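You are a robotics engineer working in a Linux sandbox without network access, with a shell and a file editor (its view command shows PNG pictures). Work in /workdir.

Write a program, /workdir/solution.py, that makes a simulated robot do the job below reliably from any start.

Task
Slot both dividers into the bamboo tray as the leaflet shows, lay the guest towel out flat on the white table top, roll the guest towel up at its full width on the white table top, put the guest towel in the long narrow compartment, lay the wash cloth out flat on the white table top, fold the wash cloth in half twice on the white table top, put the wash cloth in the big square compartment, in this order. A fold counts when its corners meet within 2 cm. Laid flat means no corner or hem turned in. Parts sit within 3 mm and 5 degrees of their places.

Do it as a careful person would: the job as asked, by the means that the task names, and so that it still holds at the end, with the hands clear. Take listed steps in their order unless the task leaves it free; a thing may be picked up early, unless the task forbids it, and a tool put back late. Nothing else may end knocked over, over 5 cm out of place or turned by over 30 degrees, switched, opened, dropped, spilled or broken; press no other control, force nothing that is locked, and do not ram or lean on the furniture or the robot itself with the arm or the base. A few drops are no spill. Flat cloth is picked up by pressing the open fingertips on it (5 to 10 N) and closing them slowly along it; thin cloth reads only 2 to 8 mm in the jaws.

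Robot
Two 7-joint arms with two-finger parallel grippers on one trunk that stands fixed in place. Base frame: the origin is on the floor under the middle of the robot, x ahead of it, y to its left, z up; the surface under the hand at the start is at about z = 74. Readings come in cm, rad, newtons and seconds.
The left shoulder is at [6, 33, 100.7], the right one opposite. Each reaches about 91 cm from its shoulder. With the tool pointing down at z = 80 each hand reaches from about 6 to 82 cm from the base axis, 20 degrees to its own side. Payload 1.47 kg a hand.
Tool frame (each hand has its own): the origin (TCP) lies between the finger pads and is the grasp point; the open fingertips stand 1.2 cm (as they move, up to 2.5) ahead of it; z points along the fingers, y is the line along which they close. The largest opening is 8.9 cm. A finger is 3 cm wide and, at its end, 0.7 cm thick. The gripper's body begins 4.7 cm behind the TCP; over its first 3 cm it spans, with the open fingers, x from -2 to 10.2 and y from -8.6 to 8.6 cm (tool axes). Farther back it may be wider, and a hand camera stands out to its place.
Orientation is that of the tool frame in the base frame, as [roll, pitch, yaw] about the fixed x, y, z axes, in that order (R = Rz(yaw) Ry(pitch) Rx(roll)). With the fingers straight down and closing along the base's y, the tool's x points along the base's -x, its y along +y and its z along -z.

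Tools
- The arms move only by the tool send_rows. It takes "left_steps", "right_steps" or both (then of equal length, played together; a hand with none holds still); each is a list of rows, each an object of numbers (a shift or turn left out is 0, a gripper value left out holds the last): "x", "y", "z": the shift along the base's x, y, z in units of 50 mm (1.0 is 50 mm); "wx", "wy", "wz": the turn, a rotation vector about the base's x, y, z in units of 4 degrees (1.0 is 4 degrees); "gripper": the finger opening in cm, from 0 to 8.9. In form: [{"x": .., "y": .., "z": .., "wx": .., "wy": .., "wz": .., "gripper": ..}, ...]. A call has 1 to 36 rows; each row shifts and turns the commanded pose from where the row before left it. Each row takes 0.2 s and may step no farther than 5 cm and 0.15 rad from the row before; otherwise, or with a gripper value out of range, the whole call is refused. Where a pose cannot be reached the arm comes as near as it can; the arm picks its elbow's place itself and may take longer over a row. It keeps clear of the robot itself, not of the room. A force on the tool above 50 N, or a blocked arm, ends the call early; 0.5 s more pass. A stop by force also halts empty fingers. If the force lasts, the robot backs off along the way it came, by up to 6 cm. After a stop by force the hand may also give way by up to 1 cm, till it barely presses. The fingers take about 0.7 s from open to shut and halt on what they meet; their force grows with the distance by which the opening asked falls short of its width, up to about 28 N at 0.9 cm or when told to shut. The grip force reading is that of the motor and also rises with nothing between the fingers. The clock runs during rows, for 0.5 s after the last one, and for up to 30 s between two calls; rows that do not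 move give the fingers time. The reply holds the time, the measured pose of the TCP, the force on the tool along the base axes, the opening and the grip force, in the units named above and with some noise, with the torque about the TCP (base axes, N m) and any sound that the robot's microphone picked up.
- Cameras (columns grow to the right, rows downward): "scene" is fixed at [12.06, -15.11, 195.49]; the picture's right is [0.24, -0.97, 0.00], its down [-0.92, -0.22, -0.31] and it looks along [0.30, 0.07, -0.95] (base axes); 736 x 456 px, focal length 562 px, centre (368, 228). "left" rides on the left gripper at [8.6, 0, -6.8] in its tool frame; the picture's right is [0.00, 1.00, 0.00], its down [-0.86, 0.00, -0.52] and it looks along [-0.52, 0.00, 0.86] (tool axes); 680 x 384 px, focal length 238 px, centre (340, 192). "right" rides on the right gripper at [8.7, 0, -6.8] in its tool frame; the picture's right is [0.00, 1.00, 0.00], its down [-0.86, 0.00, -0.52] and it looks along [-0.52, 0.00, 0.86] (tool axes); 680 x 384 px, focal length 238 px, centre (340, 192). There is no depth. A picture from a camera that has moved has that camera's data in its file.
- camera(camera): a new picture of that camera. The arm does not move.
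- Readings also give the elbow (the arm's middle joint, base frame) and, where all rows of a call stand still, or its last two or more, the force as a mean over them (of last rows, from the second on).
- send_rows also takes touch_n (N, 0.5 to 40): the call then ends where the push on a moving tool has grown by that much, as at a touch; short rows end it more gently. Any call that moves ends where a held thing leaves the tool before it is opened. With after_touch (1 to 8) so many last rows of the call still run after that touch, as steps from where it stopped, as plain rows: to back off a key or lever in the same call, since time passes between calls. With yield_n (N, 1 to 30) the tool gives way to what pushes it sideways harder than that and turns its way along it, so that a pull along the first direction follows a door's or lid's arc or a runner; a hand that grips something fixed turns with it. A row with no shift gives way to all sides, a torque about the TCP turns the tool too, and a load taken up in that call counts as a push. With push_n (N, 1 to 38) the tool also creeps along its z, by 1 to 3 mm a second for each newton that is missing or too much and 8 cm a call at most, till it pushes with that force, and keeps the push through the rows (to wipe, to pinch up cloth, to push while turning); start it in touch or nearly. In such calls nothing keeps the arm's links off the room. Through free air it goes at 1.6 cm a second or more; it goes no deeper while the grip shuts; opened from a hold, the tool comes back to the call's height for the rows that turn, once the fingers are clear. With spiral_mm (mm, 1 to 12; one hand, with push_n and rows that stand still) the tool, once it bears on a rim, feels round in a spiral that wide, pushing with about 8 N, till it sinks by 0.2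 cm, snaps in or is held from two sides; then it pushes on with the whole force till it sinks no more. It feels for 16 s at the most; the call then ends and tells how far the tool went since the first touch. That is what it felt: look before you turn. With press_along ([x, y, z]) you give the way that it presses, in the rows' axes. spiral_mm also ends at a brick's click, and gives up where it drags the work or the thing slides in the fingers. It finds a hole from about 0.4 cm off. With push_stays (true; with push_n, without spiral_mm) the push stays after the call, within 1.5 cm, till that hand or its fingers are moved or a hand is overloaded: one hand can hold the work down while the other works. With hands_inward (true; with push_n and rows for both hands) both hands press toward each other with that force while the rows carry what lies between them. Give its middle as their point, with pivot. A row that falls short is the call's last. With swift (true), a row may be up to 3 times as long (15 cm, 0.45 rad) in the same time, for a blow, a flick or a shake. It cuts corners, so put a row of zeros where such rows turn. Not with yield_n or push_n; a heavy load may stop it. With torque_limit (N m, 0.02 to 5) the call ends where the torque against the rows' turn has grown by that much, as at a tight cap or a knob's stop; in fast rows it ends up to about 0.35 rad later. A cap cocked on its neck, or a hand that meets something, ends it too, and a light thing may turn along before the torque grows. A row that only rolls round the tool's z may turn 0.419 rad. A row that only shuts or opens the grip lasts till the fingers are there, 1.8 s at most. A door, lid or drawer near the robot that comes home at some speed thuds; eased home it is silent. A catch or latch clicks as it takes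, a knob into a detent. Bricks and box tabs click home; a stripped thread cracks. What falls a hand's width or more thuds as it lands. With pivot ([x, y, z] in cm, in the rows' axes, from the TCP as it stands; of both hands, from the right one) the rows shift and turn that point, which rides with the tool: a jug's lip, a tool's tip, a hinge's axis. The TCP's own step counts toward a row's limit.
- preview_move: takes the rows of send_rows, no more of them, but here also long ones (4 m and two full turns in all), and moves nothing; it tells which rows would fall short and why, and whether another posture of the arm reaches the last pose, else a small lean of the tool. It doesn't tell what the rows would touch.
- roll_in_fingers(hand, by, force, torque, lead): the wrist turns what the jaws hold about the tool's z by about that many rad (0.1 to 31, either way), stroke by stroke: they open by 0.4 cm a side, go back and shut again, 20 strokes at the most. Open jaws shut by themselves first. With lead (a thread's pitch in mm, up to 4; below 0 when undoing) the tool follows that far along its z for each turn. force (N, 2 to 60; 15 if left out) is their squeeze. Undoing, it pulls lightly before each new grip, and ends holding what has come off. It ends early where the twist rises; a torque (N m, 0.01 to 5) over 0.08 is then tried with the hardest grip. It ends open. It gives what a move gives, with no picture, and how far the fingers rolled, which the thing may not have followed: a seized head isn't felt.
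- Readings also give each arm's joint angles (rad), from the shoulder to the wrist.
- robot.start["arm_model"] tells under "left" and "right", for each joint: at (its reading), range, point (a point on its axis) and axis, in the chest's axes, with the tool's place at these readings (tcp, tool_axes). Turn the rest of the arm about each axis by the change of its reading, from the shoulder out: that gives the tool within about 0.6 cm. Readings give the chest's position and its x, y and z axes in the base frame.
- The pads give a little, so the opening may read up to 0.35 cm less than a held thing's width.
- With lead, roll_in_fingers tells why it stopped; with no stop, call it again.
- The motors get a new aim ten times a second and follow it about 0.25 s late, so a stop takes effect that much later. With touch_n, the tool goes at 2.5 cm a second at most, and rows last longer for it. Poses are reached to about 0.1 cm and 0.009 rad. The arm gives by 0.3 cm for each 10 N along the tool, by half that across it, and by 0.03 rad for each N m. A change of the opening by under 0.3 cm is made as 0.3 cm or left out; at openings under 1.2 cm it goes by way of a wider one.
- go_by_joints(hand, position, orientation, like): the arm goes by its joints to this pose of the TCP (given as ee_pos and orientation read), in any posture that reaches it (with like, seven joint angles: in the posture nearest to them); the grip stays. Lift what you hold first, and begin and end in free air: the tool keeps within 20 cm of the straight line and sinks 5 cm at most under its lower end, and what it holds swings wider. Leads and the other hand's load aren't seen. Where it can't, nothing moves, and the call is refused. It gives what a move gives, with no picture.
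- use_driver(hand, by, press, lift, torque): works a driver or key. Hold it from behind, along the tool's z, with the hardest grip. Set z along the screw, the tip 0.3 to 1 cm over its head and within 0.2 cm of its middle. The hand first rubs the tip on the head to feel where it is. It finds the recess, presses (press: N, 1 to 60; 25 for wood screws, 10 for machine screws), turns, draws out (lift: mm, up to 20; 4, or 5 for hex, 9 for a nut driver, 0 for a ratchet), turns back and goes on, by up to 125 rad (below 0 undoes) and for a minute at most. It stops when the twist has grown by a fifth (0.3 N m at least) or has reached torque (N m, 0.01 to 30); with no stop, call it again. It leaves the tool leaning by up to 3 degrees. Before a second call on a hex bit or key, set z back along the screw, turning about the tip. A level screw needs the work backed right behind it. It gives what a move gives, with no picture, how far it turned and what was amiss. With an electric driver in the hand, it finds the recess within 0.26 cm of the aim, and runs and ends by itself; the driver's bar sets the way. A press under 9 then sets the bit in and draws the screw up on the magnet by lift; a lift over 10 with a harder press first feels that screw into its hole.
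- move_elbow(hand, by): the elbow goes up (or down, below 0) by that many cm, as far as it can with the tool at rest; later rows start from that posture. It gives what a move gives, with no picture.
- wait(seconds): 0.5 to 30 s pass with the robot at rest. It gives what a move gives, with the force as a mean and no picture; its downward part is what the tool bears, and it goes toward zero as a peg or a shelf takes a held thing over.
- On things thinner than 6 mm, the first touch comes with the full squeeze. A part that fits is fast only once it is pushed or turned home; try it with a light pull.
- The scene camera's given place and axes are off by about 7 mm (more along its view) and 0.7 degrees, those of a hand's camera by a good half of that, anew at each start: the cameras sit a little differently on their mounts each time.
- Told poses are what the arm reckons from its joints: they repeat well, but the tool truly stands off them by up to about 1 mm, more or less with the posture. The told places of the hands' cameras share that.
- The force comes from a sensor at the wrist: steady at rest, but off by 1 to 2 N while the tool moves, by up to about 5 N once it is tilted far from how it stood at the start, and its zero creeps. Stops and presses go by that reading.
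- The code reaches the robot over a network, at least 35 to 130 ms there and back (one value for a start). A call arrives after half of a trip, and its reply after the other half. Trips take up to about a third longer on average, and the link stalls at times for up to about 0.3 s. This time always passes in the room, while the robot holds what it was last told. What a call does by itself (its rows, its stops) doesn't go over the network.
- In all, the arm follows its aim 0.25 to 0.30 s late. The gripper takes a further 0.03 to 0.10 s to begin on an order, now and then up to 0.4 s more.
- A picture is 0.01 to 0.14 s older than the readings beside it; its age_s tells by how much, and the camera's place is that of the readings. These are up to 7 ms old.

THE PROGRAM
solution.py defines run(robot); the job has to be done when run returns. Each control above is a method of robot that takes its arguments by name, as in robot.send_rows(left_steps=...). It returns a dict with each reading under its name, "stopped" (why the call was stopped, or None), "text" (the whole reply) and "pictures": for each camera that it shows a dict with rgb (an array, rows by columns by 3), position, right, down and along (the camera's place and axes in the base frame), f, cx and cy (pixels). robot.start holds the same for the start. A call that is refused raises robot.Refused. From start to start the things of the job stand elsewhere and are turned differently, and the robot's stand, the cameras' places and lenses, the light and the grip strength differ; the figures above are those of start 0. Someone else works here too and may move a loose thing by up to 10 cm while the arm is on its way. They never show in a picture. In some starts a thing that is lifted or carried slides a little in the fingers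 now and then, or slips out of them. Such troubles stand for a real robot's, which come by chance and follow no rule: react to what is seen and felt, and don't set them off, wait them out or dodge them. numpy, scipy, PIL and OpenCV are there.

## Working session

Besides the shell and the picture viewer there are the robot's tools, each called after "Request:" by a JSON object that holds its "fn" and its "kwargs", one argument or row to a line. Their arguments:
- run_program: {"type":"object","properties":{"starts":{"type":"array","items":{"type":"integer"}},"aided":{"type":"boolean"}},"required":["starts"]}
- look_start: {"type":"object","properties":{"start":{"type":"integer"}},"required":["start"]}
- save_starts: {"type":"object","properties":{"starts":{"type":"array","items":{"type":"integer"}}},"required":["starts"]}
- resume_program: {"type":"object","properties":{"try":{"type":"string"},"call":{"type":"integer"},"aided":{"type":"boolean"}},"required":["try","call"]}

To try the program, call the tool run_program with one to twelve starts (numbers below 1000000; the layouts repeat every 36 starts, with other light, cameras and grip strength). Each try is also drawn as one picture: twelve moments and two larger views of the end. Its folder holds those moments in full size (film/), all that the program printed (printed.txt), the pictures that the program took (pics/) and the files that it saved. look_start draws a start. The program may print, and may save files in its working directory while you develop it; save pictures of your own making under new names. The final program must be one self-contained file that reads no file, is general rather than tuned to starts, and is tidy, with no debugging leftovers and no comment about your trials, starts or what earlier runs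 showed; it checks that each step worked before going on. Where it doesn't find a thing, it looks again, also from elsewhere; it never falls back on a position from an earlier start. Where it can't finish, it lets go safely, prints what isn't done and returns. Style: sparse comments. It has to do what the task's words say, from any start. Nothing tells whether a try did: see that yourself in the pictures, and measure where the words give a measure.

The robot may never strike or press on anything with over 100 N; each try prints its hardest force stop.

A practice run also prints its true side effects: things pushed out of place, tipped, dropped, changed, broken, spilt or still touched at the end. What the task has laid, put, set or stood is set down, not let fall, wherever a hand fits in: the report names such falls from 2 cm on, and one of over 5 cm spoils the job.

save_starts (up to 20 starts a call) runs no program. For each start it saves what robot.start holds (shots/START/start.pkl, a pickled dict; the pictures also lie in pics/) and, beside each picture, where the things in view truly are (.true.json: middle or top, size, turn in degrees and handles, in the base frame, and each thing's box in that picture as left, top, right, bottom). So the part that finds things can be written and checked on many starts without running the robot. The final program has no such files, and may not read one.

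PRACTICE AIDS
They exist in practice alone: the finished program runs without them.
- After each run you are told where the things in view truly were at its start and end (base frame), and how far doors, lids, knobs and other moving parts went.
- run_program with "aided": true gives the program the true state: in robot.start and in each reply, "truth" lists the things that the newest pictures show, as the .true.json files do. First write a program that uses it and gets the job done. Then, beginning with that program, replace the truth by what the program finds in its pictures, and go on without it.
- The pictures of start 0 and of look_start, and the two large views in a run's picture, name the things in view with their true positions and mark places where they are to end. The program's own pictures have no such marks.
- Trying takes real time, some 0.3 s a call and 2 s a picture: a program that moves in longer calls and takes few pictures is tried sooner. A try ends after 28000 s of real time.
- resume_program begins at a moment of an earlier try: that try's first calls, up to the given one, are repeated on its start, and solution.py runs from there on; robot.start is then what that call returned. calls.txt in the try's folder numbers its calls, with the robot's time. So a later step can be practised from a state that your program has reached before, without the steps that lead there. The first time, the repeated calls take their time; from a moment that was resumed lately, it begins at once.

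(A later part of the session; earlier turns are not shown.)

```bash
cd /workdir; cat src/bench.py src/main.py
```

```text
from sight import *

# ---------------------------------------------------------------- looking and travelling

EYE = vec(8.65, 0, -6.8)
GAZE = 0.54  # the lean at which a hand's camera looks straight down
REST = {"left": vec(28, 60, 106), "right": vec(28, -62, 106)}


def eye_pose(eye, yaw, tilt=0.0, grip=OPEN):
    """The pose that has the camera at `eye`, looking down and `tilt` toward `yaw`."""
    lean = heading(yaw) * (GAZE + tilt)
    return pose(eye - down(yaw, lean) @ EYE, yaw, lean, grip)


def frame(P):
    return P[:3], down(P[3], P[4:6])


def backed(P, by, grip=None):
    return moved(P, *(frame(P)[1][:, 2] * -by), grip=grip)


class Bench(Rig):
    """The arms with their cameras, and what is known of the table."""

    def __init__(self, robot):
        super().__init__(robot)
        self.white, self.mount = {}, {h: np.zeros(6) for h in HANDS}
        self.tray = self.near = self.left = self.front = self.lane = None

    def slack(self, hand, P):
        return self.arms[hand].slack(*frame(P))

    def wrist(self, hand, P):
        return P[:3] - frame(P)[1][:, 2] * self.arms[hand].along

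    def twist(self, hand, P):
        return abs(P[3] - self.bearing(hand, P))

    def yaw(self, hand, p, a, period=2 * math.pi):
        """The heading `a`, give or take whole periods, that turns the wrist least."""
        middle = self.bearing(hand, p)
        return middle + wrap(a - middle, period)

    def clearance(self, places, yaws):
        """The gap between two upright hands at these places, and between their wrists and forearms."""
        grippers, arms = [], []
        for hand, xy, yaw in zip(HANDS, places, yaws):
            ahead, back = heading(yaw), unit(self.arms[hand].shoulder[:2] - xy)
            grippers.append([xy + ahead * x + perp(ahead) * y for x, y in ((0, -5.5), (0, 0), (0, 5.5), (8, -2.5), (8, 2.5))])
            arms.append([xy + back * x for x in (0, 7.6, 15, 22)])
        return min(distance.cdist(*grippers).min() - 7.0, distance.cdist(*arms).min() - 12.5)

    def within_reach(self, hand, P, margin=1.5):
        P = P.copy()
        while self.slack(hand, P) < margin:
            P[:2] += unit(self.arms[hand].shoulder[:2] - P[:2]) * 0.5
        while self.wrist(hand, P)[0] < 15 and norm(self.wrist(hand, P) - self.arms[hand].shoulder) < 26:
            P[0] += 0.5
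        return P

    def settle(self, paths):
        for _ in range(2):
            if any(norm(self.pose(h)[:3] - P[:3]) + 16 * norm(self.pose(h)[3:6] - P[3:6]) > 0.06
                   for h, P in paths.items()):
                self.go(paths, 8)

    def travel(self, goals, height=90, speed=24):
        """Up to `height` if lower, across, and down to the goals."""
        paths = {}
        for hand, goal in goals.items():
            here = self.pose(hand)
            paths[hand] = [self.within_reach(hand, moved(P, dz=max(height - P[2], 0)), 0.3) for P in (here, goal)] + [goal]
        self.go(paths, speed)

    def unwind(self, hand, P):
        """Go to the high pose P by the joints if the elbow has wandered from above the arm's line."""
        q = self.now[hand + "_joint angles"]
        side = -1 if hand == "left" else 1
        bearing = angle(P[:2] - self.arms[hand].shoulder[:2])
        if abs(q[2]) < 0.8 and abs(q[0] - side * bearing) < 1.1 and abs(q[4]) < 1.5:
            return
        here = self.pose(hand)
        self.go({hand: self.within_reach(hand, moved(here, dz=max(103 - here[2], 0)))})
        try:
            self.take(self.robot.go_by_joints(
                hand=hand, position=P[:3].tolist(), orientation=Rotation.from_matrix(frame(P)[1]).as_euler("xyz").tolist(),
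                like=[side * bearing, 0.0, 0.0, 1.8, 0.0, 1.5, float(side * (bearing - P[3]))]))
        except self.robot.Refused:
            pass

    def rest_pose(self, hand):
        return pose(REST[hand], self.bearing(hand, REST[hand]))

    def rest(self, *hands):
        goals = {h: self.rest_pose(h) for h in hands if norm(self.pose(h)[:3] - REST[h]) > 1}
        if goals:
            self.travel(goals, 96)

    def finish(self):
        """Set down whatever a hand still holds, and take both hands clear."""
        for hand in HANDS:
            try:
                if self.grip[hand] < self.width(hand) - 0.12:
                    self.move({hand: moved(self.pose(hand), dz=TABLE + 2 - self.pose(hand)[2])}, touch_n=4)
                P = moved(self.pose(hand), grip=min(self.width(hand) + 2.5, OPEN))
                if P[2] < 96:
                    self.go({hand: [P, P, P, self.within_reach(hand, backed(P, 6), 0.3)]}, 12)
                self.rest(hand)
            except (Slipped, Blocked, self.robot.Refused):
                print(f"The {hand} hand could not be taken clear.")

    def see(self, hand):
        pic = self.picture(hand)
        if hand not in self.white:
            self.white[hand] = white_of(pic)
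        return View(pic, self.white[hand], self.mount[hand])

    def look(self, hand, P, height=92):
        self.travel({hand: self.within_reach(hand, P)}, height)
        self.send({hand: [{}]})
        return self.see(hand)

    def look_down(self, hand, xy, height=34, yaw=None):
        """A view from nearly straight above `xy`, clear of the fingers."""
        yaw = self.bearing(hand, xy) if yaw is None else yaw
        return self.look(hand, eye_pose(at(xy - heading(yaw) * 0.2 * height, TABLE + height), yaw))

    def aimed(self, hand, xy, yaw, height=46):
        """A pose whose camera has all round `xy` in sight, from as nearly above it as the arm reaches."""
        eye = at(xy - heading(yaw) * 6, TABLE + height)
        while True:
            P = eye_pose(eye, yaw, math.atan2((xy - eye[:2]) @ heading(yaw) - 8, height))
            if self.slack(hand, P) > 1.5:
                return self.within_reach(hand, P)
            eye[:2] += unit(self.arms[hand].shoulder[:2] - eye[:2])

    def overviews(self, hand):
        """Wide views of the table, one after another, for as long as they are wanted."""
        side = 1 if hand == "left" else -1
        for x, y, tilt in ((42, 30, 0.2), (34, 45, 0.2), (55, 10, 0.2), (40, 20, -0.1)):
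            P = eye_pose(vec(x, side * y, 125), 0, tilt)
            self.unwind(hand, P)
            yield self.look(hand, P, 104)

    def survey(self):
        self.travel({h: eye_pose(vec(42, y, 125), 0, 0.2) for h, y in zip(HANDS, (30, -30))}, 108)
        for view in self.overviews("left"):
            self.near, self.left = table_edges(view)
            if self.near and self.left:
                break
        else:
            raise Failed("the table's edges were not found")
        self.find_tray()
        self.rest("left")
        self.calibrate()

    def find_tray(self):
        for view in self.overviews("right"):
            self.tray = find_tray(view)
            if self.tray:
                return view
        raise Failed("the tray was not found")

    def calibrate(self):
        """Find how each camera sits on its hand, and the tray's exact place, from views all round the tray."""
        for _ in range(3):
            middle, bearing = self.tray.p[:2], self.bearing("right", self.tray.p)
            views = [self.look("right", pose(at(middle + heading(bearing + a) * 5.5, z), bearing + a))
                     for a, z in ((-2.1, 106), (-0.3, 93), (2.1, 104))]
            views.append(self.look_down("right", middle, 42))
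            tray, share, mount = fit(self.tray, views, WOOD, SLIDING, (16, 8, 4, 2, 2), np.zeros(6))
            tray = right_way_tray(tray, views)
            if tray and share > 0.75:
                self.tray, self.mount["right"] = tray, mount
                return
            self.find_tray()
        raise Failed("the tray could not be measured")

    def track_tray(self, view):
        """Bring the tray's place up to date. False if the view does not show it clearly."""
        tray, share, _ = fit(self.tray, [view], WOOD, SLIDING, (10, 5, 2))
        if share > 0.55:
            self.tray = tray
        return share > 0.55

    def refind_tray(self):
        """Look for the tray afresh, wherever it has been moved to."""
        old = self.tray
        view = self.find_tray()
        self.tray = self.tray if abs(wrap(self.tray.yaw - old.yaw)) < math.pi / 2 else self.tray.reversed()
        self.track_tray(view)

    def find_lane(self):
        """The free strip of the table that both hands reach best: its near end and its right side."""
        self.rest("right")
        self.front, self.lane = max(self.near + 3.5, 37), -13.0
        self.widen_lane(next(self.overviews("left")), 0)

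    def widen_lane(self, view, least):
        """Keep the lane clear of the rack and the tray, if they stand in it by more than `least`."""
        kinds = view.kinds(WHOLE.points(TABLE + 1))
        cloth = ndimage.binary_dilation(WHOLE.opened(kinds >= GREEN, 1.5), WHOLE.disc(4))
        x, y = WHOLE.xy[..., 0], WHOLE.xy[..., 1]
        wood = np.isin(kinds, WOOD) & ~cloth & (x > self.near) & (x < self.front + 48) & (y < self.left - 40)
        wood = np.any(WHOLE.pieces(wood, 4) + [wood & False], 0)
        lane = np.max((y + np.where(x < self.front + 20, 6.0, 3.5))[wood], initial=self.lane)
        if lane > self.lane + least:
            self.lane = lane
from wash import *

# ---------------------------------------------------------------- the job


def run(robot):
    bench = Bench(robot)
    towel, wash = Towel(bench), WashCloth(bench)
    steps = [("looking over the table", bench.survey),
             ("slotting the long divider", Slotter(bench, LONG, "long divider").run),
             ("slotting the short divider", Slotter(bench, SHORT, "short divider").run),
             ("clearing a place for the towel", lambda: (bench.find_lane(), wash.park())),
             ("laying out, rolling and stowing the guest towel", lambda: towel.run(wash)),
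             ("laying out, folding and stowing the wash cloth", wash.run)]
    try:
        while steps:
            steps[0][1]()
            steps.pop(0)
    except (Failed, Slipped, Blocked, robot.Refused) as reason:
        print(f"Stopped: {reason}. Not done: " + "; ".join(name for name, _ in steps))
    bench.finish()
```

```bash
cd /workdir; cat src/wood.py
```

```text
from bench import *

# ---------------------------------------------------------------- dividers

FLOOR = TABLE + WALL
RIM = TABLE + TRAY[2]
BITE = 2.3  # from the TCP to the middle of a divider held by its faces


def seat(tray, size):
    """Where a divider belongs. The short one's x points at the tray's wall."""
    if size is LONG:
        return Box.standing(size, tray.point(vec(CROSS[0], 0, 0)), tray.yaw + math.pi / 2, FLOOR)
    middle = (CROSS[0] + LONG[1] / 2 + TRAY[0] / 2 - WALL) / 2
    return Box.standing(size, tray.point(vec(middle, CROSS[1], 0)), tray.yaw, FLOOR)


def axes(x, z):
    return np.array([x, np.cross(z, x), z]).T


class Slotter:
    """Takes a divider with the right hand and slots it into the tray."""

    def __init__(self, bench, size, name):
        self.b, self.size, self.name = bench, size, name
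        self.held = None  # the divider in the tool's frame
        self.pointing = None  # where its +x pointed when it was last held

    # -- finding and taking

    def allowed(self, xy):
        return (xy[..., 0] < self.b.near + 44) | (xy[..., 1] > self.b.left - 89)

    def only_mine(self, view):
        if self.size is SHORT:
            view.hide(seat(self.b.tray, LONG), 0.9)
        return view

    def locate(self):
        b = self.b
        for view in b.overviews("right"):
            if not b.track_tray(view):
                b.refind_tray()
            for middle, yaw in strips(self.only_mine(view), self.size[0], Grid((20, -90), (105, 45), 0.4), self.allowed):
                across = b.yaw("right", middle, yaw + math.pi / 2, math.pi)
                top = self.only_mine(b.look("right", eye_pose(at(middle - heading(across) * 3, 106), across + 0.15)))
                for middle, yaw in strips(top, self.size[0], Grid.around(middle, 26, 0.25), self.allowed)[:1]:
                    side = b.look("right", eye_pose(at(middle - heading(across) * 14, 99), across, 0.45))
                    views = [top, self.only_mine(side)]
                    box = fit_divider(views, self.size, middle, yaw)
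                    if box:
                        return right_way_long(box, views, self.pointing) if self.size is LONG else box
        raise Failed(f"the {self.name} was not found")

    def hand_pose(self, hand, p, R, grip):
        yaw, lean = split(R)
        return pose(p, self.b.yaw(hand, p, yaw), lean, grip)

    def grasp_pose(self, box):
        """Over the divider's middle, leaning only as far as the reach demands."""
        b = self.b
        goal = seat(b.tray, self.size)
        turns = [wrap(goal.yaw - box.yaw)] + [wrap(goal.yaw - box.yaw + math.pi)] * (self.size is SHORT)
        options = []
        for sign in (1, -1):
            yaw = b.yaw("right", box.p, angle(sign * box.R[:, 0]))
            for by in turns:
                end = b.yaw("right", goal.p, yaw + by)
                options.append((max(abs(yaw - b.bearing("right", box.p)), abs(end - b.bearing("right", goal.p))), sign))
        x, up = min(options)[1] * box.R[:, 0], box.R[:, 2] * np.sign(box.R[2, 2])
        away = box.R[:, 1] * np.sign(box.R[:, 1] @ (box.p - b.arms["right"].shoulder))
        for lean in np.arange(0, 0.85, 0.02):
            z = away * math.sin(lean) - up * math.cos(lean)
            P = self.hand_pose("right", box.p + up - z * (BITE - 1), axes(x, z), 3.2 + 1.5 * lean)
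            if b.slack("right", P) > 0.5:
                return P
        raise Failed(f"the {self.name} is out of reach")

    def shows(self, view, box, y, z):
        """The share of a line along the box that looks like a divider."""
        line = np.linspace(-1, 1, 40)[:, None] * vec(self.size[0] / 2 - 1.5, 0, 0) + vec(0, y, z)
        kinds = view.kinds(box.point(line))
        return (kinds == WALNUT).sum() / max((kinds != HIDDEN).sum(), 8)

    def pick_standing(self, box):
        b = self.b
        P = self.grasp_pose(box)
        view = self.only_mine(b.look("right", backed(P, 10, OPEN)))
        if max(self.shows(view, box, y, 2.4 * np.sign(box.R[2, 2])) for y in np.linspace(-0.8, 0.8, 9)) < 0.8:
            return False
        b.go({"right": backed(P, 5)})
        b.settle({"right": backed(P, 5)})
        if not b.move({"right": P}, 5, touch_n=5):
            b.send({"right": [{"gripper": g} for g in (2.0, 1.2, 0.0, 0.0)]})
            if 0.2 < b.width("right") < 0.9:
                self.take_hold(box)
                P = b.pose("right")
                b.go({"right": backed(P, 3)}, 5)
                b.go({"right": b.within_reach("right", backed(P, 10), 0.3)}, 15)
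                return True
        b.go({"right": [moved(b.pose("right"), grip=P[6]), backed(P, 10)]}, 10)
        return False

    def take_hold(self, box):
        """The jaws turn the divider into their own plane."""
        p, R = self.b.tool("right")
        sign = np.sign(box.R[:, 0] @ R[:, 0])
        self.held = Box(self.size, vec((box.p - p) @ R[:, 0], 0, BITE), np.diag([sign, -sign, -1]))

    def drag(self, box, by):
        """Slide a lying divider with a fingertip."""
        b = self.b
        away = unit((box.p - b.arms["right"].shoulder)[:2])
        for lean in np.arange(0, 0.9, 0.05):
            z = down(0, away * lean)[:, 2]
            P = pose(box.p + UP * 1.5 - z * tip_reach(0), b.bearing("right", box.p), away * lean, 0)
            if b.slack("right", P) > 1.5:
                break
        b.travel({"right": P}, 88)
        b.move({"right": moved(P, dz=-2)}, 3, touch_n=3)
        b.move({"right": moved(b.pose("right"), *by)}, 4, push_n=5)
        b.go({"right": b.within_reach("right", moved(b.pose("right"), dz=8))})

    def gripping(self, hand, box, grip, opening):
        """The pose of a hand that has `grip`, its place and axes in the divider's frame."""
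        return self.hand_pose(hand, box.point(grip[0]), box.R @ grip[1], opening)

    def pick_lying(self, box):
        """Take a fallen divider by its edges, and have it passed back by its faces."""
        b = self.b
        face = vec(0, np.sign(box.R[2, 1]), 0)
        edges = min(((face * (tip_reach(5) - 0.3), axes(vec(s, 0, 0), -face)) for s in (1, -1)),
                    key=lambda g: b.twist("right", self.gripping("right", box, g, 0)))
        P = self.gripping("right", box, edges, 6.6)
        if b.slack("right", P) < 1:
            self.drag(box, unit((b.arms["right"].shoulder - box.p)[:2]) * (3 - b.slack("right", P)))
            return False
        b.travel({"right": backed(P, 5)}, 90)
        b.settle({"right": backed(P, 5)})
        touched = b.move({"right": backed(P, -0.9)}, 3, touch_n=3)
        if (b.pose("right") - P)[2] > 0.3:
            b.go({"right": backed(P, 6)})
            aside = unit(box.R[:2, 2])
            inside = norm((box.p - b.tray.p)[:2]) < 17
            self.drag(box, aside * 2.5 * np.sign(aside @ ((b.tray.p if inside else P[:3] * vec(0, 1, 1)) - box.p)[:2]))
            return False
        P = backed(b.pose("right"), 0.45 if touched else 0.7)
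        b.go({"right": P}, 5)
        b.send({"right": [{"gripper": g} for g in (5.8, 5.2, 4.6, 3.5, 3.5)]})
        if abs(b.width("right") - self.size[2]) > 0.5:
            b.go({"right": [P, backed(P, 8)]}, 10)
            return False
        self.held = Box(self.size, -edges[0] @ edges[1], edges[1].T)
        b.go({"right": b.within_reach("right", moved(b.pose("right"), dz=12))}, 10)
        self.turn_up(face, edges)
        return True

    def turn_up(self, face, edges):
        b = self.b
        x = edges[1][:, 0]
        foot = (vec(0, 0, -BITE) - x * 7.5, axes(-x, UP))
        head = (vec(0, 0, BITE), axes(x, -UP))
        z, y = unit(vec(0, -1, -1)), unit(vec(0, -1, 1)) * face[1]
        first = Box(self.size, vec(48, 0, 92), axes(np.cross(y, z), z))
        second = Box(self.size, first.p, turn(vec(-math.pi / 4, 0, 0)) @ first.R)
        b.travel({"right": self.gripping("right", first, edges, 3.5),
                  "left": backed(self.gripping("left", first, foot, 3.5), 9)}, 94, 18)
        for giver, taker, box, grip in (("right", "left", first, foot), ("left", "right", second, head)):
            if taker == "right":
                b.go({"left": self.gripping("left", box, foot, 0), "right": backed(self.gripping("right", box, head, 3.5), 9)}, 15)
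            b.move({taker: self.gripping(taker, box, grip, 3.5)}, 6, touch_n=8)
            b.send({taker: [{"gripper": g} for g in (2.0, 1.2, 0.0, 0.0)]})
            self.check_hold(taker)
            P = moved(b.pose(giver), grip=b.width(giver) + 2.5)
            b.go({giver: [P, P, P, backed(P, 9)]}, 12)
        self.held = Box(self.size, -head[0] @ head[1], head[1].T)
        P = b.pose("right")
        b.go({"left": b.rest_pose("left"), "right": pose(moved(P, dy=-12)[:3], P[3], grip=0)}, 18)

    # -- carrying and slotting

    def in_hand(self):
        p, R = self.b.tool("right")
        return Box(self.size, p + R @ self.held.p, R @ self.held.R)

    def hand_for(self, box):
        R = box.R @ self.held.R.T
        return self.hand_pose("right", box.p - R @ self.held.p, R, 0)

    def over_seat(self, height):
        P = self.hand_for(seat(self.b.tray, self.size))
        return moved(P, dz=height - P[2])

    def carry(self):
        b = self.b
        if self.size is SHORT:
            twists = []
            for self.held in (self.held.reversed(), self.held):
                twists.append((b.twist("right", self.over_seat(90)), self.held))
            self.held = min(twists, key=lambda t: t[0])[1]
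        here = b.pose("right")
        clear = pose(vec(min(here[0], b.near + 22), here[1], 89), here[3], grip=0)
        b.go({"right": [clear, self.over_seat(89)]}, 18)

    def check_hold(self, hand="right"):
        if self.b.width(hand) < 0.2:
            raise Slipped(self.name)

    def aim(self):
        """See where the tray is now and how the divider sits in the jaws."""
        b = self.b
        for _ in range(3):
            view = b.look("right", self.over_seat(91), 88)
            self.check_hold()
            if b.track_tray(view):
                box = fit(self.in_hand(), [view], (WALNUT,), vec(0, 0.2, 0, 0, 0, 0.01), (12, 6, 3, 2))[0]
                p, R = b.tool("right")
                self.held = Box(self.size, (box.p - p) @ R, R.T @ box.R)
                return
            b.refind_tray()
        raise Failed("the tray was lost from sight")

    def square_up(self):
        """Press the divider's lower edge on the tray's rim: that levels it and tells how deep it is held."""
        b = self.b
        goal = seat(b.tray, self.size)
        x, y, _ = TRAY / 2 - WALL / 2
        walls = [vec(-x, 0, 0), vec(x, 0, 0)] if self.size is LONG else [vec(5.9, y, 0), vec(5.9, -y, 0)]
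        poses = [self.hand_for(Box.standing(self.size, b.tray.point(w), goal.yaw, RIM)) for w in walls]
        P = max(poses, key=lambda Q: min(b.slack("right", Q), 4))
        b.go({"right": [moved(P, dz=6), moved(P, dz=3.5)]}, 18)
        b.settle({"right": moved(P, dz=3.5)})
        if b.move({"right": moved(P, dz=-1.2)}, 1.8, touch_n=11):
            self.held.p[2] += b.pose("right")[2] - P[2]
        b.go({"right": moved(b.pose("right"), dz=4.5)}, 12)

    def slot(self, inset):
        """Dip one end into its slot, feel it up to the slot's back, level the divider and push it home."""
        b = self.b
        goal = seat(b.tray, self.size)
        end = -1 if self.size is SHORT else np.sign(self.held.R[0, 0])
        top, dip = (FLOOR + LONG[2] if self.size is SHORT else RIM), 0.9
        corner = vec(end * self.size[0] / 2, 0, -self.size[2] / 2)

        def stage(z, tilt):
            R = goal.R @ turn(vec(0, end * tilt, 0))
            spot = at(goal.point(corner - vec(end * inset, 0, 0)), z)
            return self.hand_for(Box(self.size, spot - R @ corner, R))

        b.go({"right": [moved(stage(top + 1, 0.055), dz=2.5), stage(top + 1, 0.055)]}, 15)
        b.settle({"right": stage(top + 1, 0.055)})
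        torque = b.feel("right")[1]

        def caught():
            return abs((b.feel("right")[1] - torque) @ goal.R[:, 1]) > 0.22

        if b.move({"right": stage(top - dip, 0.055)}, 2, touch_n=4) or caught():
            return False
        force = b.force("right")
        while inset > -1.5:
            inset -= 0.1
            b.move({"right": stage(top - dip, 0.055)}, 2)
            if (force - b.force("right")) @ goal.R[:, 0] * end > 0.8:
                self.held.p += self.held.R[:, 0] * end * (inset + 0.05)
                inset = 0.07
                break
        if b.move({"right": [stage(top - dip, 0.055), stage(RIM - dip, 0)]}, 1.5, touch_n=4) or caught():
            return False
        b.move({"right": stage(FLOOR - 1, 0)}, 3, touch_n=12)
        return b.pose("right")[2] < stage(FLOOR, 0)[2] + 1.2

    def insert(self):
        b = self.b
        for inset in (0.4, 0.7, 0.25, 1.2, 0.5, 1.8):
            self.aim()
            self.square_up()
            done = self.slot(inset)
            self.check_hold()
            P = b.pose("right")
            if done:
                b.go({"right": [moved(P, grip=1.5), moved(P, grip=3), moved(P, grip=3), moved(P, dz=6, grip=3)]}, 12)
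                return
            b.go({"right": moved(P, dz=6)}, 6)
        raise Failed(f"the {self.name} does not go into its slots")

    def seated(self):
        """Press on its top to feel that it is right down, and look."""
        b = self.b
        goal = seat(b.tray, self.size)
        P = pose(at(goal.p, FLOOR + self.size[2] + tip_reach(0)), b.pose("right")[3], grip=0)
        b.go({"right": [moved(P, dz=4), moved(P, dz=4), moved(P, dz=1.5)]}, 10)
        b.move({"right": moved(P, dz=-1)}, 2, touch_n=12)
        if abs(b.pose("right")[2] - P[2]) > 0.35:
            return False
        across = b.yaw("right", goal.p, goal.yaw + math.pi / 2, math.pi)
        view = b.look("right", eye_pose(at(goal.p[:2] - heading(across) * 12, 106), across, 0.2))
        if not b.track_tray(view):
            b.refind_tray()
            return self.seated()
        goal = seat(b.tray, self.size)
        return max(self.shows(view, goal, 0, z) for z in (1.9, 2.2, 2.5)) > 0.8 and self.shows(view, goal, 0, 4.2) < 0.2

    def run(self):
        b = self.b
        for _ in range(8):
            try:
                box = self.locate()
                if self.pick_standing(box) if abs(box.R[2, 2]) > 0.6 else self.pick_lying(box):
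                    self.carry()
                    self.insert()
                    if self.seated():
                        return
            except (Slipped, Blocked):
                if self.held:
                    self.pointing = self.in_hand().R[:, 0]
                b.finish()
            self.held = None
        raise Failed(f"the {self.name} is not in its slots")
```

```bash
cd /workdir; cat src/cloth.py
```

```text
from wood import *

# ---------------------------------------------------------------- cloth, as seen

LYING = TABLE + 0.35
AHEAD, LEFTWARD = vec(1, 0), vec(0, 1)


class Corner:
    def __init__(self, index, xy, sides, runs):
        self.index, self.xy, self.sides, self.runs = index, xy, sides, runs
        self.inward = unit(sides[0] + sides[1])
        self.angle = math.acos(np.clip(sides[0] @ sides[1], -1, 1))
        self.quality = math.exp(-((self.angle - 1.45) / 0.6) ** 2) * (0.4 + 0.06 * sum(min(r, 5) for r in runs))


class Track:
    """A line on the table: s runs along it and t to its left."""

    def __init__(self, origin, u, length=0.0, breadth=0.0):
        self.origin, self.u, self.v, self.length, self.breadth = origin, u, perp(u), length, breadth

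    def point(self, s, t=0.0):
        return self.origin + self.u * s + self.v * t

    def local(self, xy):
        return (xy - self.origin) @ np.array([self.u, self.v]).T

    def s_at(self, x):
        return (x - self.origin[0]) / self.u[0]


class Shape:
    """The outline of a cloth on the table."""

    STEP = 0.25

    def __init__(self, grid, mask):
        self.grid, self.mask = grid, mask
        self.area, self.middle = grid.area(mask), grid.xy[mask].mean(0)
        ring = max(cv2.findContours(mask.astype(np.uint8), cv2.RETR_EXTERNAL, cv2.CHAIN_APPROX_NONE)[0], key=len)[:, 0]
        ring = ndimage.gaussian_filter1d(grid.xy[ring[:, 1], ring[:, 0]], 1.5, axis=0, mode="wrap")
        ring = np.vstack([ring, ring[:1]])
        s = np.r_[0, np.cumsum(np.linalg.norm(np.diff(ring, axis=0), axis=1))]
        t = np.arange(0, s[-1], self.STEP)
        self.ring = np.stack([np.interp(t, s, ring[:, k]) for k in (0, 1)], 1)
        if cv2.contourArea(self.ring.astype(np.float32), True) < 0:
            self.ring = self.ring[::-1]
        self.corners = self.find_corners()

    @classmethod
    def of(cls, view, kind, z=LYING, grid=Grid((18, -90), (108, 85), 0.2)):
        mask = view.kinds(grid.points(z)) == kind
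        pieces = grid.pieces(ndimage.binary_fill_holes(grid.opened(grid.closed(mask, 1.0), 0.6)), 30)
        return cls(grid, pieces[0]) if pieces else None

    def stretch(self, start, count):
        return self.ring[(start + np.sign(count) * np.arange(abs(count) + 1)) % len(self.ring)]

    def find_corners(self):
        ahead, behind = (np.roll(self.ring, k, 0) - self.ring for k in (-12, 12))
        bend = (np.arctan2(behind[:, 1], behind[:, 0]) - np.arctan2(ahead[:, 1], ahead[:, 0])) % (2 * math.pi)
        corners = []
        for i in np.flatnonzero((bend < 2.3) & (bend == ndimage.minimum_filter1d(bend, 25, mode="wrap"))):
            sides, runs = [], []
            for way in (1, -1):
                line = self.stretch(i, way * 170)
                side = unit(line[14] - line[3])
                bent = [np.abs((line[3:k] - line[3]) @ perp(unit(line[k] - line[3]))).max() > 0.25 + 0.008 * k
                        for k in range(8, 170, 4)]
                sides.append(side)
                runs.append(1.0 + (bent + [True]).index(True))
            corners.append(Corner(i, self.ring[i], sides, runs))
        return corners

    def bulge(self, a, b):
        """How far the outline from corner a on to corner b strays from a straight line."""
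        line = self.stretch(a.index, (b.index - a.index) % len(self.ring))
        return float(np.abs((line - a.xy) @ perp(unit(b.xy - a.xy))).max())

    def core(self):
        depth = ndimage.distance_transform_edt(self.mask)
        return self.grid.xy[np.unravel_index(depth.argmax(), depth.shape)]

    def track(self, about):
        """The middle line of the rectangle that fits it best, running roughly along `about`."""
        yaw = self.grid.rectangle(self.mask)[3]
        axes = Track(self.middle, heading(angle(about) + wrap(yaw - angle(about), math.pi / 2)))
        low, high = np.percentile(axes.local(self.ring), (6, 94), axis=0)
        return Track(axes.point(low[0], (low[1] + high[1]) / 2), axes.u, *(high - low))

    def ends(self, track, t):
        """Where it begins and ends along the track at this side offset."""
        s, side = track.local(self.ring).T
        s = s[np.abs(side - t) < 1.5]
        middle = (s.min() + s.max()) / 2
        return float(np.median(s[s <= middle])), float(np.median(s[s >= middle]))

    def gaps(self, track):
        """How far the outline stays from each corner of its rectangle."""
        return [np.linalg.norm(self.ring - track.point(s, t * track.breadth), axis=1).min()
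                for s in (0, track.length) for t in (-0.5, 0.5)]


# ---------------------------------------------------------------- cloth, as handled

class Pinch:
    """Where the jaws close on a cloth, and the line along which they do."""

    def __init__(self, xy, across, corner=None, tilt=0.0):
        self.xy, self.across, self.corner, self.lean = xy, across, corner, across * tilt


Hold = collections.namedtuple("Hold", "score lean hem pinches yaws")


class Cloth:
    def __init__(self, bench, kind, size, name):
        self.b, self.kind, self.size, self.name = bench, kind, size, name
        self.place = self.view = self.line = None
        self.yaws = {}

    # -- looking

    def look(self):
        b = self.b
        for _ in range(4):
            if self.place is None:
                self.place = self.search()
            if self.place[0] < b.front + 25 and self.place[1] < b.lane + 25:
                hand, other, yaw = "right", "left", 1.4
            else:
                hand, other, yaw = "left", "right", 0.0
            P = b.aimed(hand, self.place, yaw)
            b.travel({hand: P, other: b.rest_pose(other)}, 92)
            b.unwind(hand, P)
            b.unwind("left", b.pose("left"))
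            self.view = b.look(hand, P)
            shape = Shape.of(self.view, self.kind)
            if shape and norm(shape.middle - self.place) < 8:
                self.place = shape.middle
                return shape
            self.place = shape.middle if shape else None
        raise Failed(f"the {self.name} was lost from sight")

    def search(self):
        for hand, other in (HANDS, HANDS[::-1]):
            self.b.rest(other)
            for view in self.b.overviews(hand):
                shape = Shape.of(view, self.kind)
                if shape:
                    return shape.middle
        raise Failed(f"the {self.name} was not found")

    # -- fingertips

    def tip(self, hand):
        p, R = self.b.tool(hand)
        return p + R[:, 2] * tip_reach(self.b.grip[hand])

    def reaching(self, hand, tip, yaw, lean=(0, 0), grip=0, way=None, most=1.5):
        """The pose with the fingertips at `tip`, leaning along `way` as far as the reach demands."""
        b = self.b
        away = unit((tip - b.arms[hand].shoulder)[:2])
        way = away if way is None else way * np.sign(way @ away)
        poses = []
        for extra in np.arange(0, most, 0.03):
            tilt = np.asarray(lean) + way * extra
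            poses.append(pose(tip - down(yaw, tilt)[:, 2] * tip_reach(grip), yaw, tilt, grip))
            if b.slack(hand, poses[-1]) > 1.2:
                break
        return max(poses, key=lambda P: b.slack(hand, P))

    def pinch_pose(self, hand, pinch, yaw, height=0.0, grip=6.0):
        return self.reaching(hand, at(pinch.xy, TABLE + height), yaw, pinch.lean, grip, perp(pinch.across), 0.9)

    def pinch(self, pinches, yaws, grip=6.0, hover=5.0, shift=(0, 0)):
        """Down till the fingertips touch, and shut them along the cloth while the hand moves by `shift`."""
        b = self.b
        b.travel({h: self.pinch_pose(h, p, yaws[h], hover, grip) for h, p in pinches.items()}, 90)
        for hand, pinch in pinches.items():
            b.move({hand: self.pinch_pose(hand, pinch, yaws[hand], -0.5, grip)}, touch_n=3)
        if max(self.tip(h)[2] for h in pinches) > TABLE + 3.5:
            return False
        closing = [{"gripper": float(g), "x": shift[0] / 30, "y": shift[1] / 30} for g in np.linspace(grip, 0, 7)[1:]]
        b.send({h: [{"gripper": grip}] * 2 + closing + [{}] for h in pinches}, push_n=6)
        self.yaws = dict(yaws)
        return self.holding(*pinches)

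    def holding(self, *hands):
        return all(self.b.width(h) > 0.12 for h in hands)

    def release(self, hands, opening=5.0):
        b = self.b
        paths = {}
        for hand in hands:
            P = b.pose(hand)
            paths[hand] = [moved(P, grip=g) for g in (opening / 2, opening, opening)] + \
                [b.within_reach(hand, backed(P, 7, opening), 0.3)]
        b.go(paths, 14)

    def stroke(self, track, spots, stations, speed, way=None):
        """Take the fingertips through stations (s, height, lean, opening), each hand offset by its (s, t)."""
        self.b.go({h: [self.reaching(h, at(track.point(s + ds, t), TABLE + z), self.yaws[h], track.u * lean, grip,
                                     track.v if way is None else way, 0.5) for s, z, lean, grip in stations]
                   for h, (ds, t) in spots.items()}, speed)

    def check_hold(self, *hands):
        if not self.holding(*hands):
            raise Slipped(self.name)

    def let_go(self, track, spots, s, z, lean, opening):
        """Open a little and draw the fingers out from under the layer they held."""
        out = -np.sign(lean)
        self.stroke(track, spots, [(s, z, lean, opening)] * 2 + [(s + 2.2 * out, z + 0.6, lean, opening)], 6)
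        self.stroke(track, spots, [(s + 3.5 * out, z + 2, lean / 2, opening), (s + 3 * out, 8, 0, 3)], 12)

    def outward(self, track, spots):
        """Yaws that close the jaws along the track, with the cameras away from each other."""
        return {h: self.b.yaw(h, track.point(*spot), angle(track.v * spot[1]) if len(spots) > 1 else angle(track.v),
                              2 * math.pi / (3 - len(spots))) for h, spot in spots.items()}

    def pinch_along(self, track, spots, grip=4.0, shift=0.0, tilt=0.0):
        pinches = {h: Pinch(track.point(*spot), track.u, tilt=tilt) for h, spot in spots.items()}
        if not self.pinch(pinches, self.outward(track, spots), grip, shift=(track.u * shift).tolist()):
            raise Slipped(self.name)

    def slide(self, shape, goal, swing=0.0):
        """Draw the heap across the table with the left hand, turning it by `swing`."""
        b = self.b
        spot = shape.core()
        yaw = b.bearing("left", spot) + 0.2
        if self.pinch({"left": Pinch(spot, perp(heading(yaw)))}, {"left": yaw}):
            end = goal + (turn(UP * swing) @ at(spot - shape.middle, 0))[:2]
            b.go({"left": [self.reaching("left", at(spot + (end - spot) * t, TABLE + 1.5), yaw + swing * t)
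                           for t in np.linspace(0, 1, 6)]}, 12)
            self.place = goal
        self.release(["left"])

    def retrieve(self, shape):
        """Lift the cloth out of the tray, or from beside it, and bring it to the lane."""
        b = self.b
        b.rest("left")
        view = b.look_down("right", shape.middle, 36)
        if not b.track_tray(view):
            b.refind_tray()
        shape = Shape.of(view, self.kind, TABLE + 2.5) or shape
        depth = ndimage.distance_transform_edt(shape.mask)[shape.mask] * shape.grid.step
        spots = shape.grid.xy[shape.mask]
        x, y = ((spots - b.tray.p[:2]) @ b.tray.R[:2, :2]).T
        walls = (np.abs(np.abs(x) - TRAY[0] / 2), np.abs(x - CROSS[0]), np.abs(np.abs(y) - TRAY[1] / 2) - 2,
                 np.where(x > CROSS[0], np.abs(y - CROSS[1]) - 2, 9))
        spot = spots[np.argmax(np.minimum(depth + 1, np.min(walls, 0)))]
        yaw = b.yaw("right", spot, b.tray.yaw, math.pi)
        if self.pinch({"right": Pinch(spot, perp(heading(yaw)))}, {"right": yaw}, 5.0, 10):
            high = [at(spot, TABLE + 32), vec(b.front + 20, b.lane + 12, TABLE + 32)]
            b.go({"right": [b.within_reach("right", self.reaching("right", p, yaw)) for p in high]}, 14)
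        self.set_down()

    def in_lane(self, kind):
        """Whether the last look showed any of that material in the lane."""
        b = self.b
        grid = Grid((b.front, b.lane), (b.front + 42, min(b.lane + 30, b.left - 24)), 0.5)
        return grid.area(self.view.kinds(grid.points(LYING)) == kind) > 12

    def park(self):
        """Out of the lane, lengthwise along the table's left edge."""
        b = self.b
        self.place = None
        for _ in range(4):
            shape = self.look()
            if shape.ring[:, 1].min() > min(b.lane + 33, b.left - 23) and shape.ring[:, 0].min() > b.near + 24:
                return
            _, length, breadth, yaw = shape.grid.rectangle(shape.mask)
            try:
                self.slide(shape, vec(min(b.near + 50, 80), min(b.left - breadth / 2, b.lane + 50)), wrap(-yaw, math.pi))
            except (Slipped, Blocked):
                self.set_down()

    # -- laying flat

    def grips(self, shape, avoid):
        """Ways to take the cloth by two corners, the most promising first."""
        b, options = self.b, []
        for first, second in itertools.permutations(shape.corners, 2):
            span = norm(second.xy - first.xy)
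            if not 13 < span < self.size[1] + 2.5:
                continue
            along, bulge = unit(second.xy - first.xy), shape.bulge(first, second)
            hem = (bulge < 0.8 and abs(span - self.size[0] + 0.4) < 1.4
                   and all(abs(c.angle - 1.62) < 0.22 for c in (first, second)))
            score = first.quality + second.quality + 0.01 * span + hem
            if bulge < 1.5 and span > 0.8 * self.size[0]:
                inward = perp(along)
                pinches = [Pinch(c.xy + inward * 1.5 + along * s * 2.0, inward, c) for c, s in ((first, 1), (second, -1))]
                score += 0.4 + 0.6 * (abs(span - self.size[0]) < 3)
            else:
                pinches = [Pinch(c.xy + c.inward * 2.0, c.inward, c) for c in (first, second)]
            score -= sum(0.35 * (norm(c.xy - xy) < 5) for c in (first, second) for xy in avoid)
            score -= sum(self.crowded(p.xy, 4.5) for p in pinches)
            for order in (pinches, pinches[::-1]):
                swing = wrap(math.pi / 2 - angle(order[0].xy - order[1].xy))
                if abs(swing) > 1.65:
                    continue
                cost, yaws = self.stance(order, swing)
                pair = {h: Pinch(p.xy, perp(heading(yaws[h])), p.corner) for h, p in zip(HANDS, order)}
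                poses = {h: self.pinch_pose(h, p, yaws[h], 5) for h, p in pair.items()}
                lean = max(norm(P[4:6]) + (b.slack(h, P) < 0.5) for h, P in poses.items())
                if cost < 3:
                    options.append(Hold(score - cost - 0.15 * abs(swing) - lean - 0.5 * (lean > 0.5), lean, hem, pair, yaws))
        return sorted(options, key=lambda o: -o.score)

    def stance(self, pinches, swing):
        """Yaws that close along the pinches' lines as nearly as the wrists and the other hand allow, and their cost."""
        b, choices = self.b, []
        for hand, pinch, other in zip(HANDS, pinches, pinches[::-1]):
            choices.append([])
            for side, skew in itertools.product((1, -1), (0, 0.35, -0.35, 0.7, -0.7)):
                yaw = b.yaw(hand, pinch.xy, angle(pinch.across) + side * math.pi / 2 + skew)
                if max(abs(yaw - b.bearing(hand, pinch.xy)), abs(yaw + swing - b.bearing(hand, vec(50, 15)))) < 2.6:
                    choices[-1].append((0.6 * skew ** 2 + 0.05 * (1 + heading(yaw) @ unit(other.xy - pinch.xy)), yaw))
        for (cost, left), (more, right) in sorted(itertools.product(*choices), key=lambda c: c[0][0] + c[1][0]):
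            if b.clearance([p.xy for p in pinches], (left, right)) > 0.5:
                return cost + more, {"left": left, "right": right}
        return math.inf, {h: 0.0 for h in HANDS}

    def foreign(self, xy):
        """Which of these places show something other than this cloth or the bare table."""
        return np.isin(self.view.kinds(np.insert(xy, 2, LYING, -1)), (*WOOD, GREEN + YELLOW - self.kind))

    def crowded(self, xy, radius):
        return self.foreign(xy + np.array([heading(a) * radius for a in np.arange(0, 6.2, 0.2)])).mean() > 0.1

    def take(self, pinches, yaws):
        if not self.pinch(pinches, yaws):
            return False
        self.line = math.pi / 2 + wrap(angle(self.tip("left") - self.tip("right")) - math.pi / 2)
        self.b.go({h: self.reaching(h, self.tip(h) + UP * 4, yaws[h]) for h in HANDS}, 10)
        return self.holding(*HANDS)

    def span(self):
        return norm((self.tip("left") - self.tip("right"))[:2])

    def carry(self, stations, span=None, speed=16):
        """Move both held corners, side by side, so that the point between them passes these (x, y, height)."""
        state = vec(*(self.tip("left") + self.tip("right")) / 2, self.span(), self.line)
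        paths = {h: [] for h in HANDS}
        for x, y, z in stations:
            goal = vec(x, y, TABLE + z, span or state[3], math.pi / 2)
            count = int(max(norm((goal - state)[:3]) / 6, abs(goal[4] - state[4]) / 0.25)) + 1
            for s in np.linspace(state, goal, count + 1)[1:]:
                for hand, side in zip(HANDS, (0.5, -0.5)):
                    tip = s[:3] + at(heading(s[4]), 0) * side * s[3]
                    paths[hand].append(self.reaching(hand, tip, self.yaws[hand] + s[4] - self.line))
            state = goal
        self.yaws = {h: yaw + math.pi / 2 - self.line for h, yaw in self.yaws.items()}
        self.line = math.pi / 2
        self.b.go(paths, speed)

    def pull_taut(self, most):
        b = self.b
        out = at(unit((self.tip("left") - self.tip("right"))[:2]), 0) * max(most - self.span(), 0.2) / 2
        b.move({"left": moved(b.pose("left"), *out), "right": moved(b.pose("right"), *-out)}, 5, touch_n=3)
        self.check_hold(*HANDS)
        return self.span() - 0.4

    def lay(self, span, toward):
        """Let the hanging cloth touch down and draw it out along the lane."""
        b = self.b
        y = b.lane + max(span + 4, self.size[0]) / 2
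        drop = min(self.size.prod() / (span + 4), self.size[1]) - 4
        start, end = (b.front + drop + 8, b.front + 3) if toward else (b.front - 6, b.front + drop + 2)
        self.carry([(start, y, drop + 1)], span)
        self.carry([(end + (6 if toward else -6), y, 4), (end, y, 1.0 if toward else 1.5)], span, 12)
        self.place = vec(b.front + drop / 2 + 2, y)

    def set_down(self):
        """Lower whatever is still held onto the lane, let go and draw back."""
        b = self.b
        for hand in sorted(HANDS, key=b.width):
            tip, yaw = self.tip(hand), b.pose(hand)[3]
            try:
                if b.grip[hand] < 5 and self.holding(hand) and tip[2] > TABLE + 6:
                    self.place = vec(b.front + 12, b.lane + 15)
                    end = at(self.place - vec(7, 0), TABLE + 1.5)
                    over = at(self.place + vec(4, 0), tip[2])
                    b.go({hand: [self.reaching(hand, p, yaw, grip=b.grip[hand]) for p in (over, (over + end) / 2, end)]}, 12)
            except (Slipped, Blocked):
                pass
            if tip[2] < TABLE + 25 or b.grip[hand] < 5:
                self.release([hand], max(b.width(hand) + 1, 5))
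            b.rest(hand)

    def is_flat(self, shape):
        track = shape.track(AHEAD)
        scale = vec(track.breadth, track.length) / self.size
        return (shape.area > 0.96 * self.size.prod() and max(shape.gaps(track)) < 1.4
                and scale.min() > 0.968 * max(scale.max(), 1))

    def well_placed(self, shape):
        b, track = self.b, shape.track(AHEAD)
        return (abs(track.u[1]) < 0.22 and shape.ring[:, 0].min() > b.near + 1.0 and track.origin[0] < b.front + 10
                and abs(shape.middle[1] - b.lane - 15) < 6
                and self.foreign(shape.ring + (shape.ring - shape.middle) * 0.06).mean() < 0.01)

    def spread(self, hold, toward):
        """Lift the cloth by two corners, pull it taut and lay it down. Returns where the corners were let go."""
        b = self.b
        home = vec(b.front + 13, b.lane + 16)
        if not self.take(hold.pinches, hold.yaws):
            raise Slipped(self.name)
        if self.size[0] == self.size[1] and not hold.hem:
            self.carry([(*home, 3)])
            self.place = home
            if self.pull_taut(self.size[1] + 2) > self.size[1]:
                self.carry([(*home, 1)])
                return self.drop()
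        self.carry([(*home + vec(0, 3), self.size[1])])
        self.lay(self.pull_taut(norm(self.size) + 2), toward)
        return self.drop()

    def drop(self):
        places = [self.tip(h)[:2] for h in HANDS]
        self.release(HANDS)
        return places

    def flatten(self, other=None):
        """Lay it down by one end and then by the other until it lies flat in the lane."""
        b = self.b
        toward, avoid = False, []
        for _ in range(16):
            shape = self.look()
            b.widen_lane(self.view, 2.5)
            flat = self.is_flat(shape)
            if flat and self.well_placed(shape):
                return shape
            if other and self.in_lane(other.kind):
                other.park()
                shape = self.look()
            holds, avoid = self.grips(shape, [] if flat else avoid), []
            try:
                if shape.middle[1] < b.lane - 4:
                    self.retrieve(shape)
                elif not holds or holds[0].lean > 0.5:
                    self.slide(shape, vec(b.front + 13, b.lane + 16))
                else:
                    toward = holds[0].hem and (flat or not toward)
                    avoid = self.spread(holds[0], toward)
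            except (Slipped, Blocked):
                self.set_down()
        raise Failed(f"the {self.name} does not lie flat")

    # -- putting away

    def over_tray(self, hover):
        """With the cloth in the right hand, go to `hover()` and see where the tray is now."""
        b = self.b
        for _ in range(3):
            b.go({"right": b.within_reach("right", hover())}, 16)
            b.send({"right": [{}]})
            self.check_hold("right")
            if b.track_tray(b.see("right")):
                return
            b.refind_tray()
        raise Failed("the tray was lost from sight")

    def in_tray(self, middle, size, height):
        """The cloth's extent along the tray's axes if it lies within that compartment."""
        b = self.b
        self.place = b.tray.point(middle)[:2]
        self.view = b.look_down("right", self.place, 36)
        b.track_tray(self.view)
        shape = Shape.of(self.view, self.kind, FLOOR + height)
        if shape:
            local = (shape.ring - b.tray.point(middle)[:2]) @ b.tray.R[:2, :2]
            if np.all(np.abs(local) < size / 2 + 0.7):
                return np.ptp(np.percentile(local, (4, 96), axis=0), axis=0)
        return None

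    def run(self, other=None):
        for _ in range(5):
            try:
                shape = self.shape_up(self.flatten(other))
                if shape and self.stow(shape):
                    return
            except (Slipped, Blocked):
                self.set_down()
        raise Failed(f"the {self.name} is not in its compartment as it should be")
```

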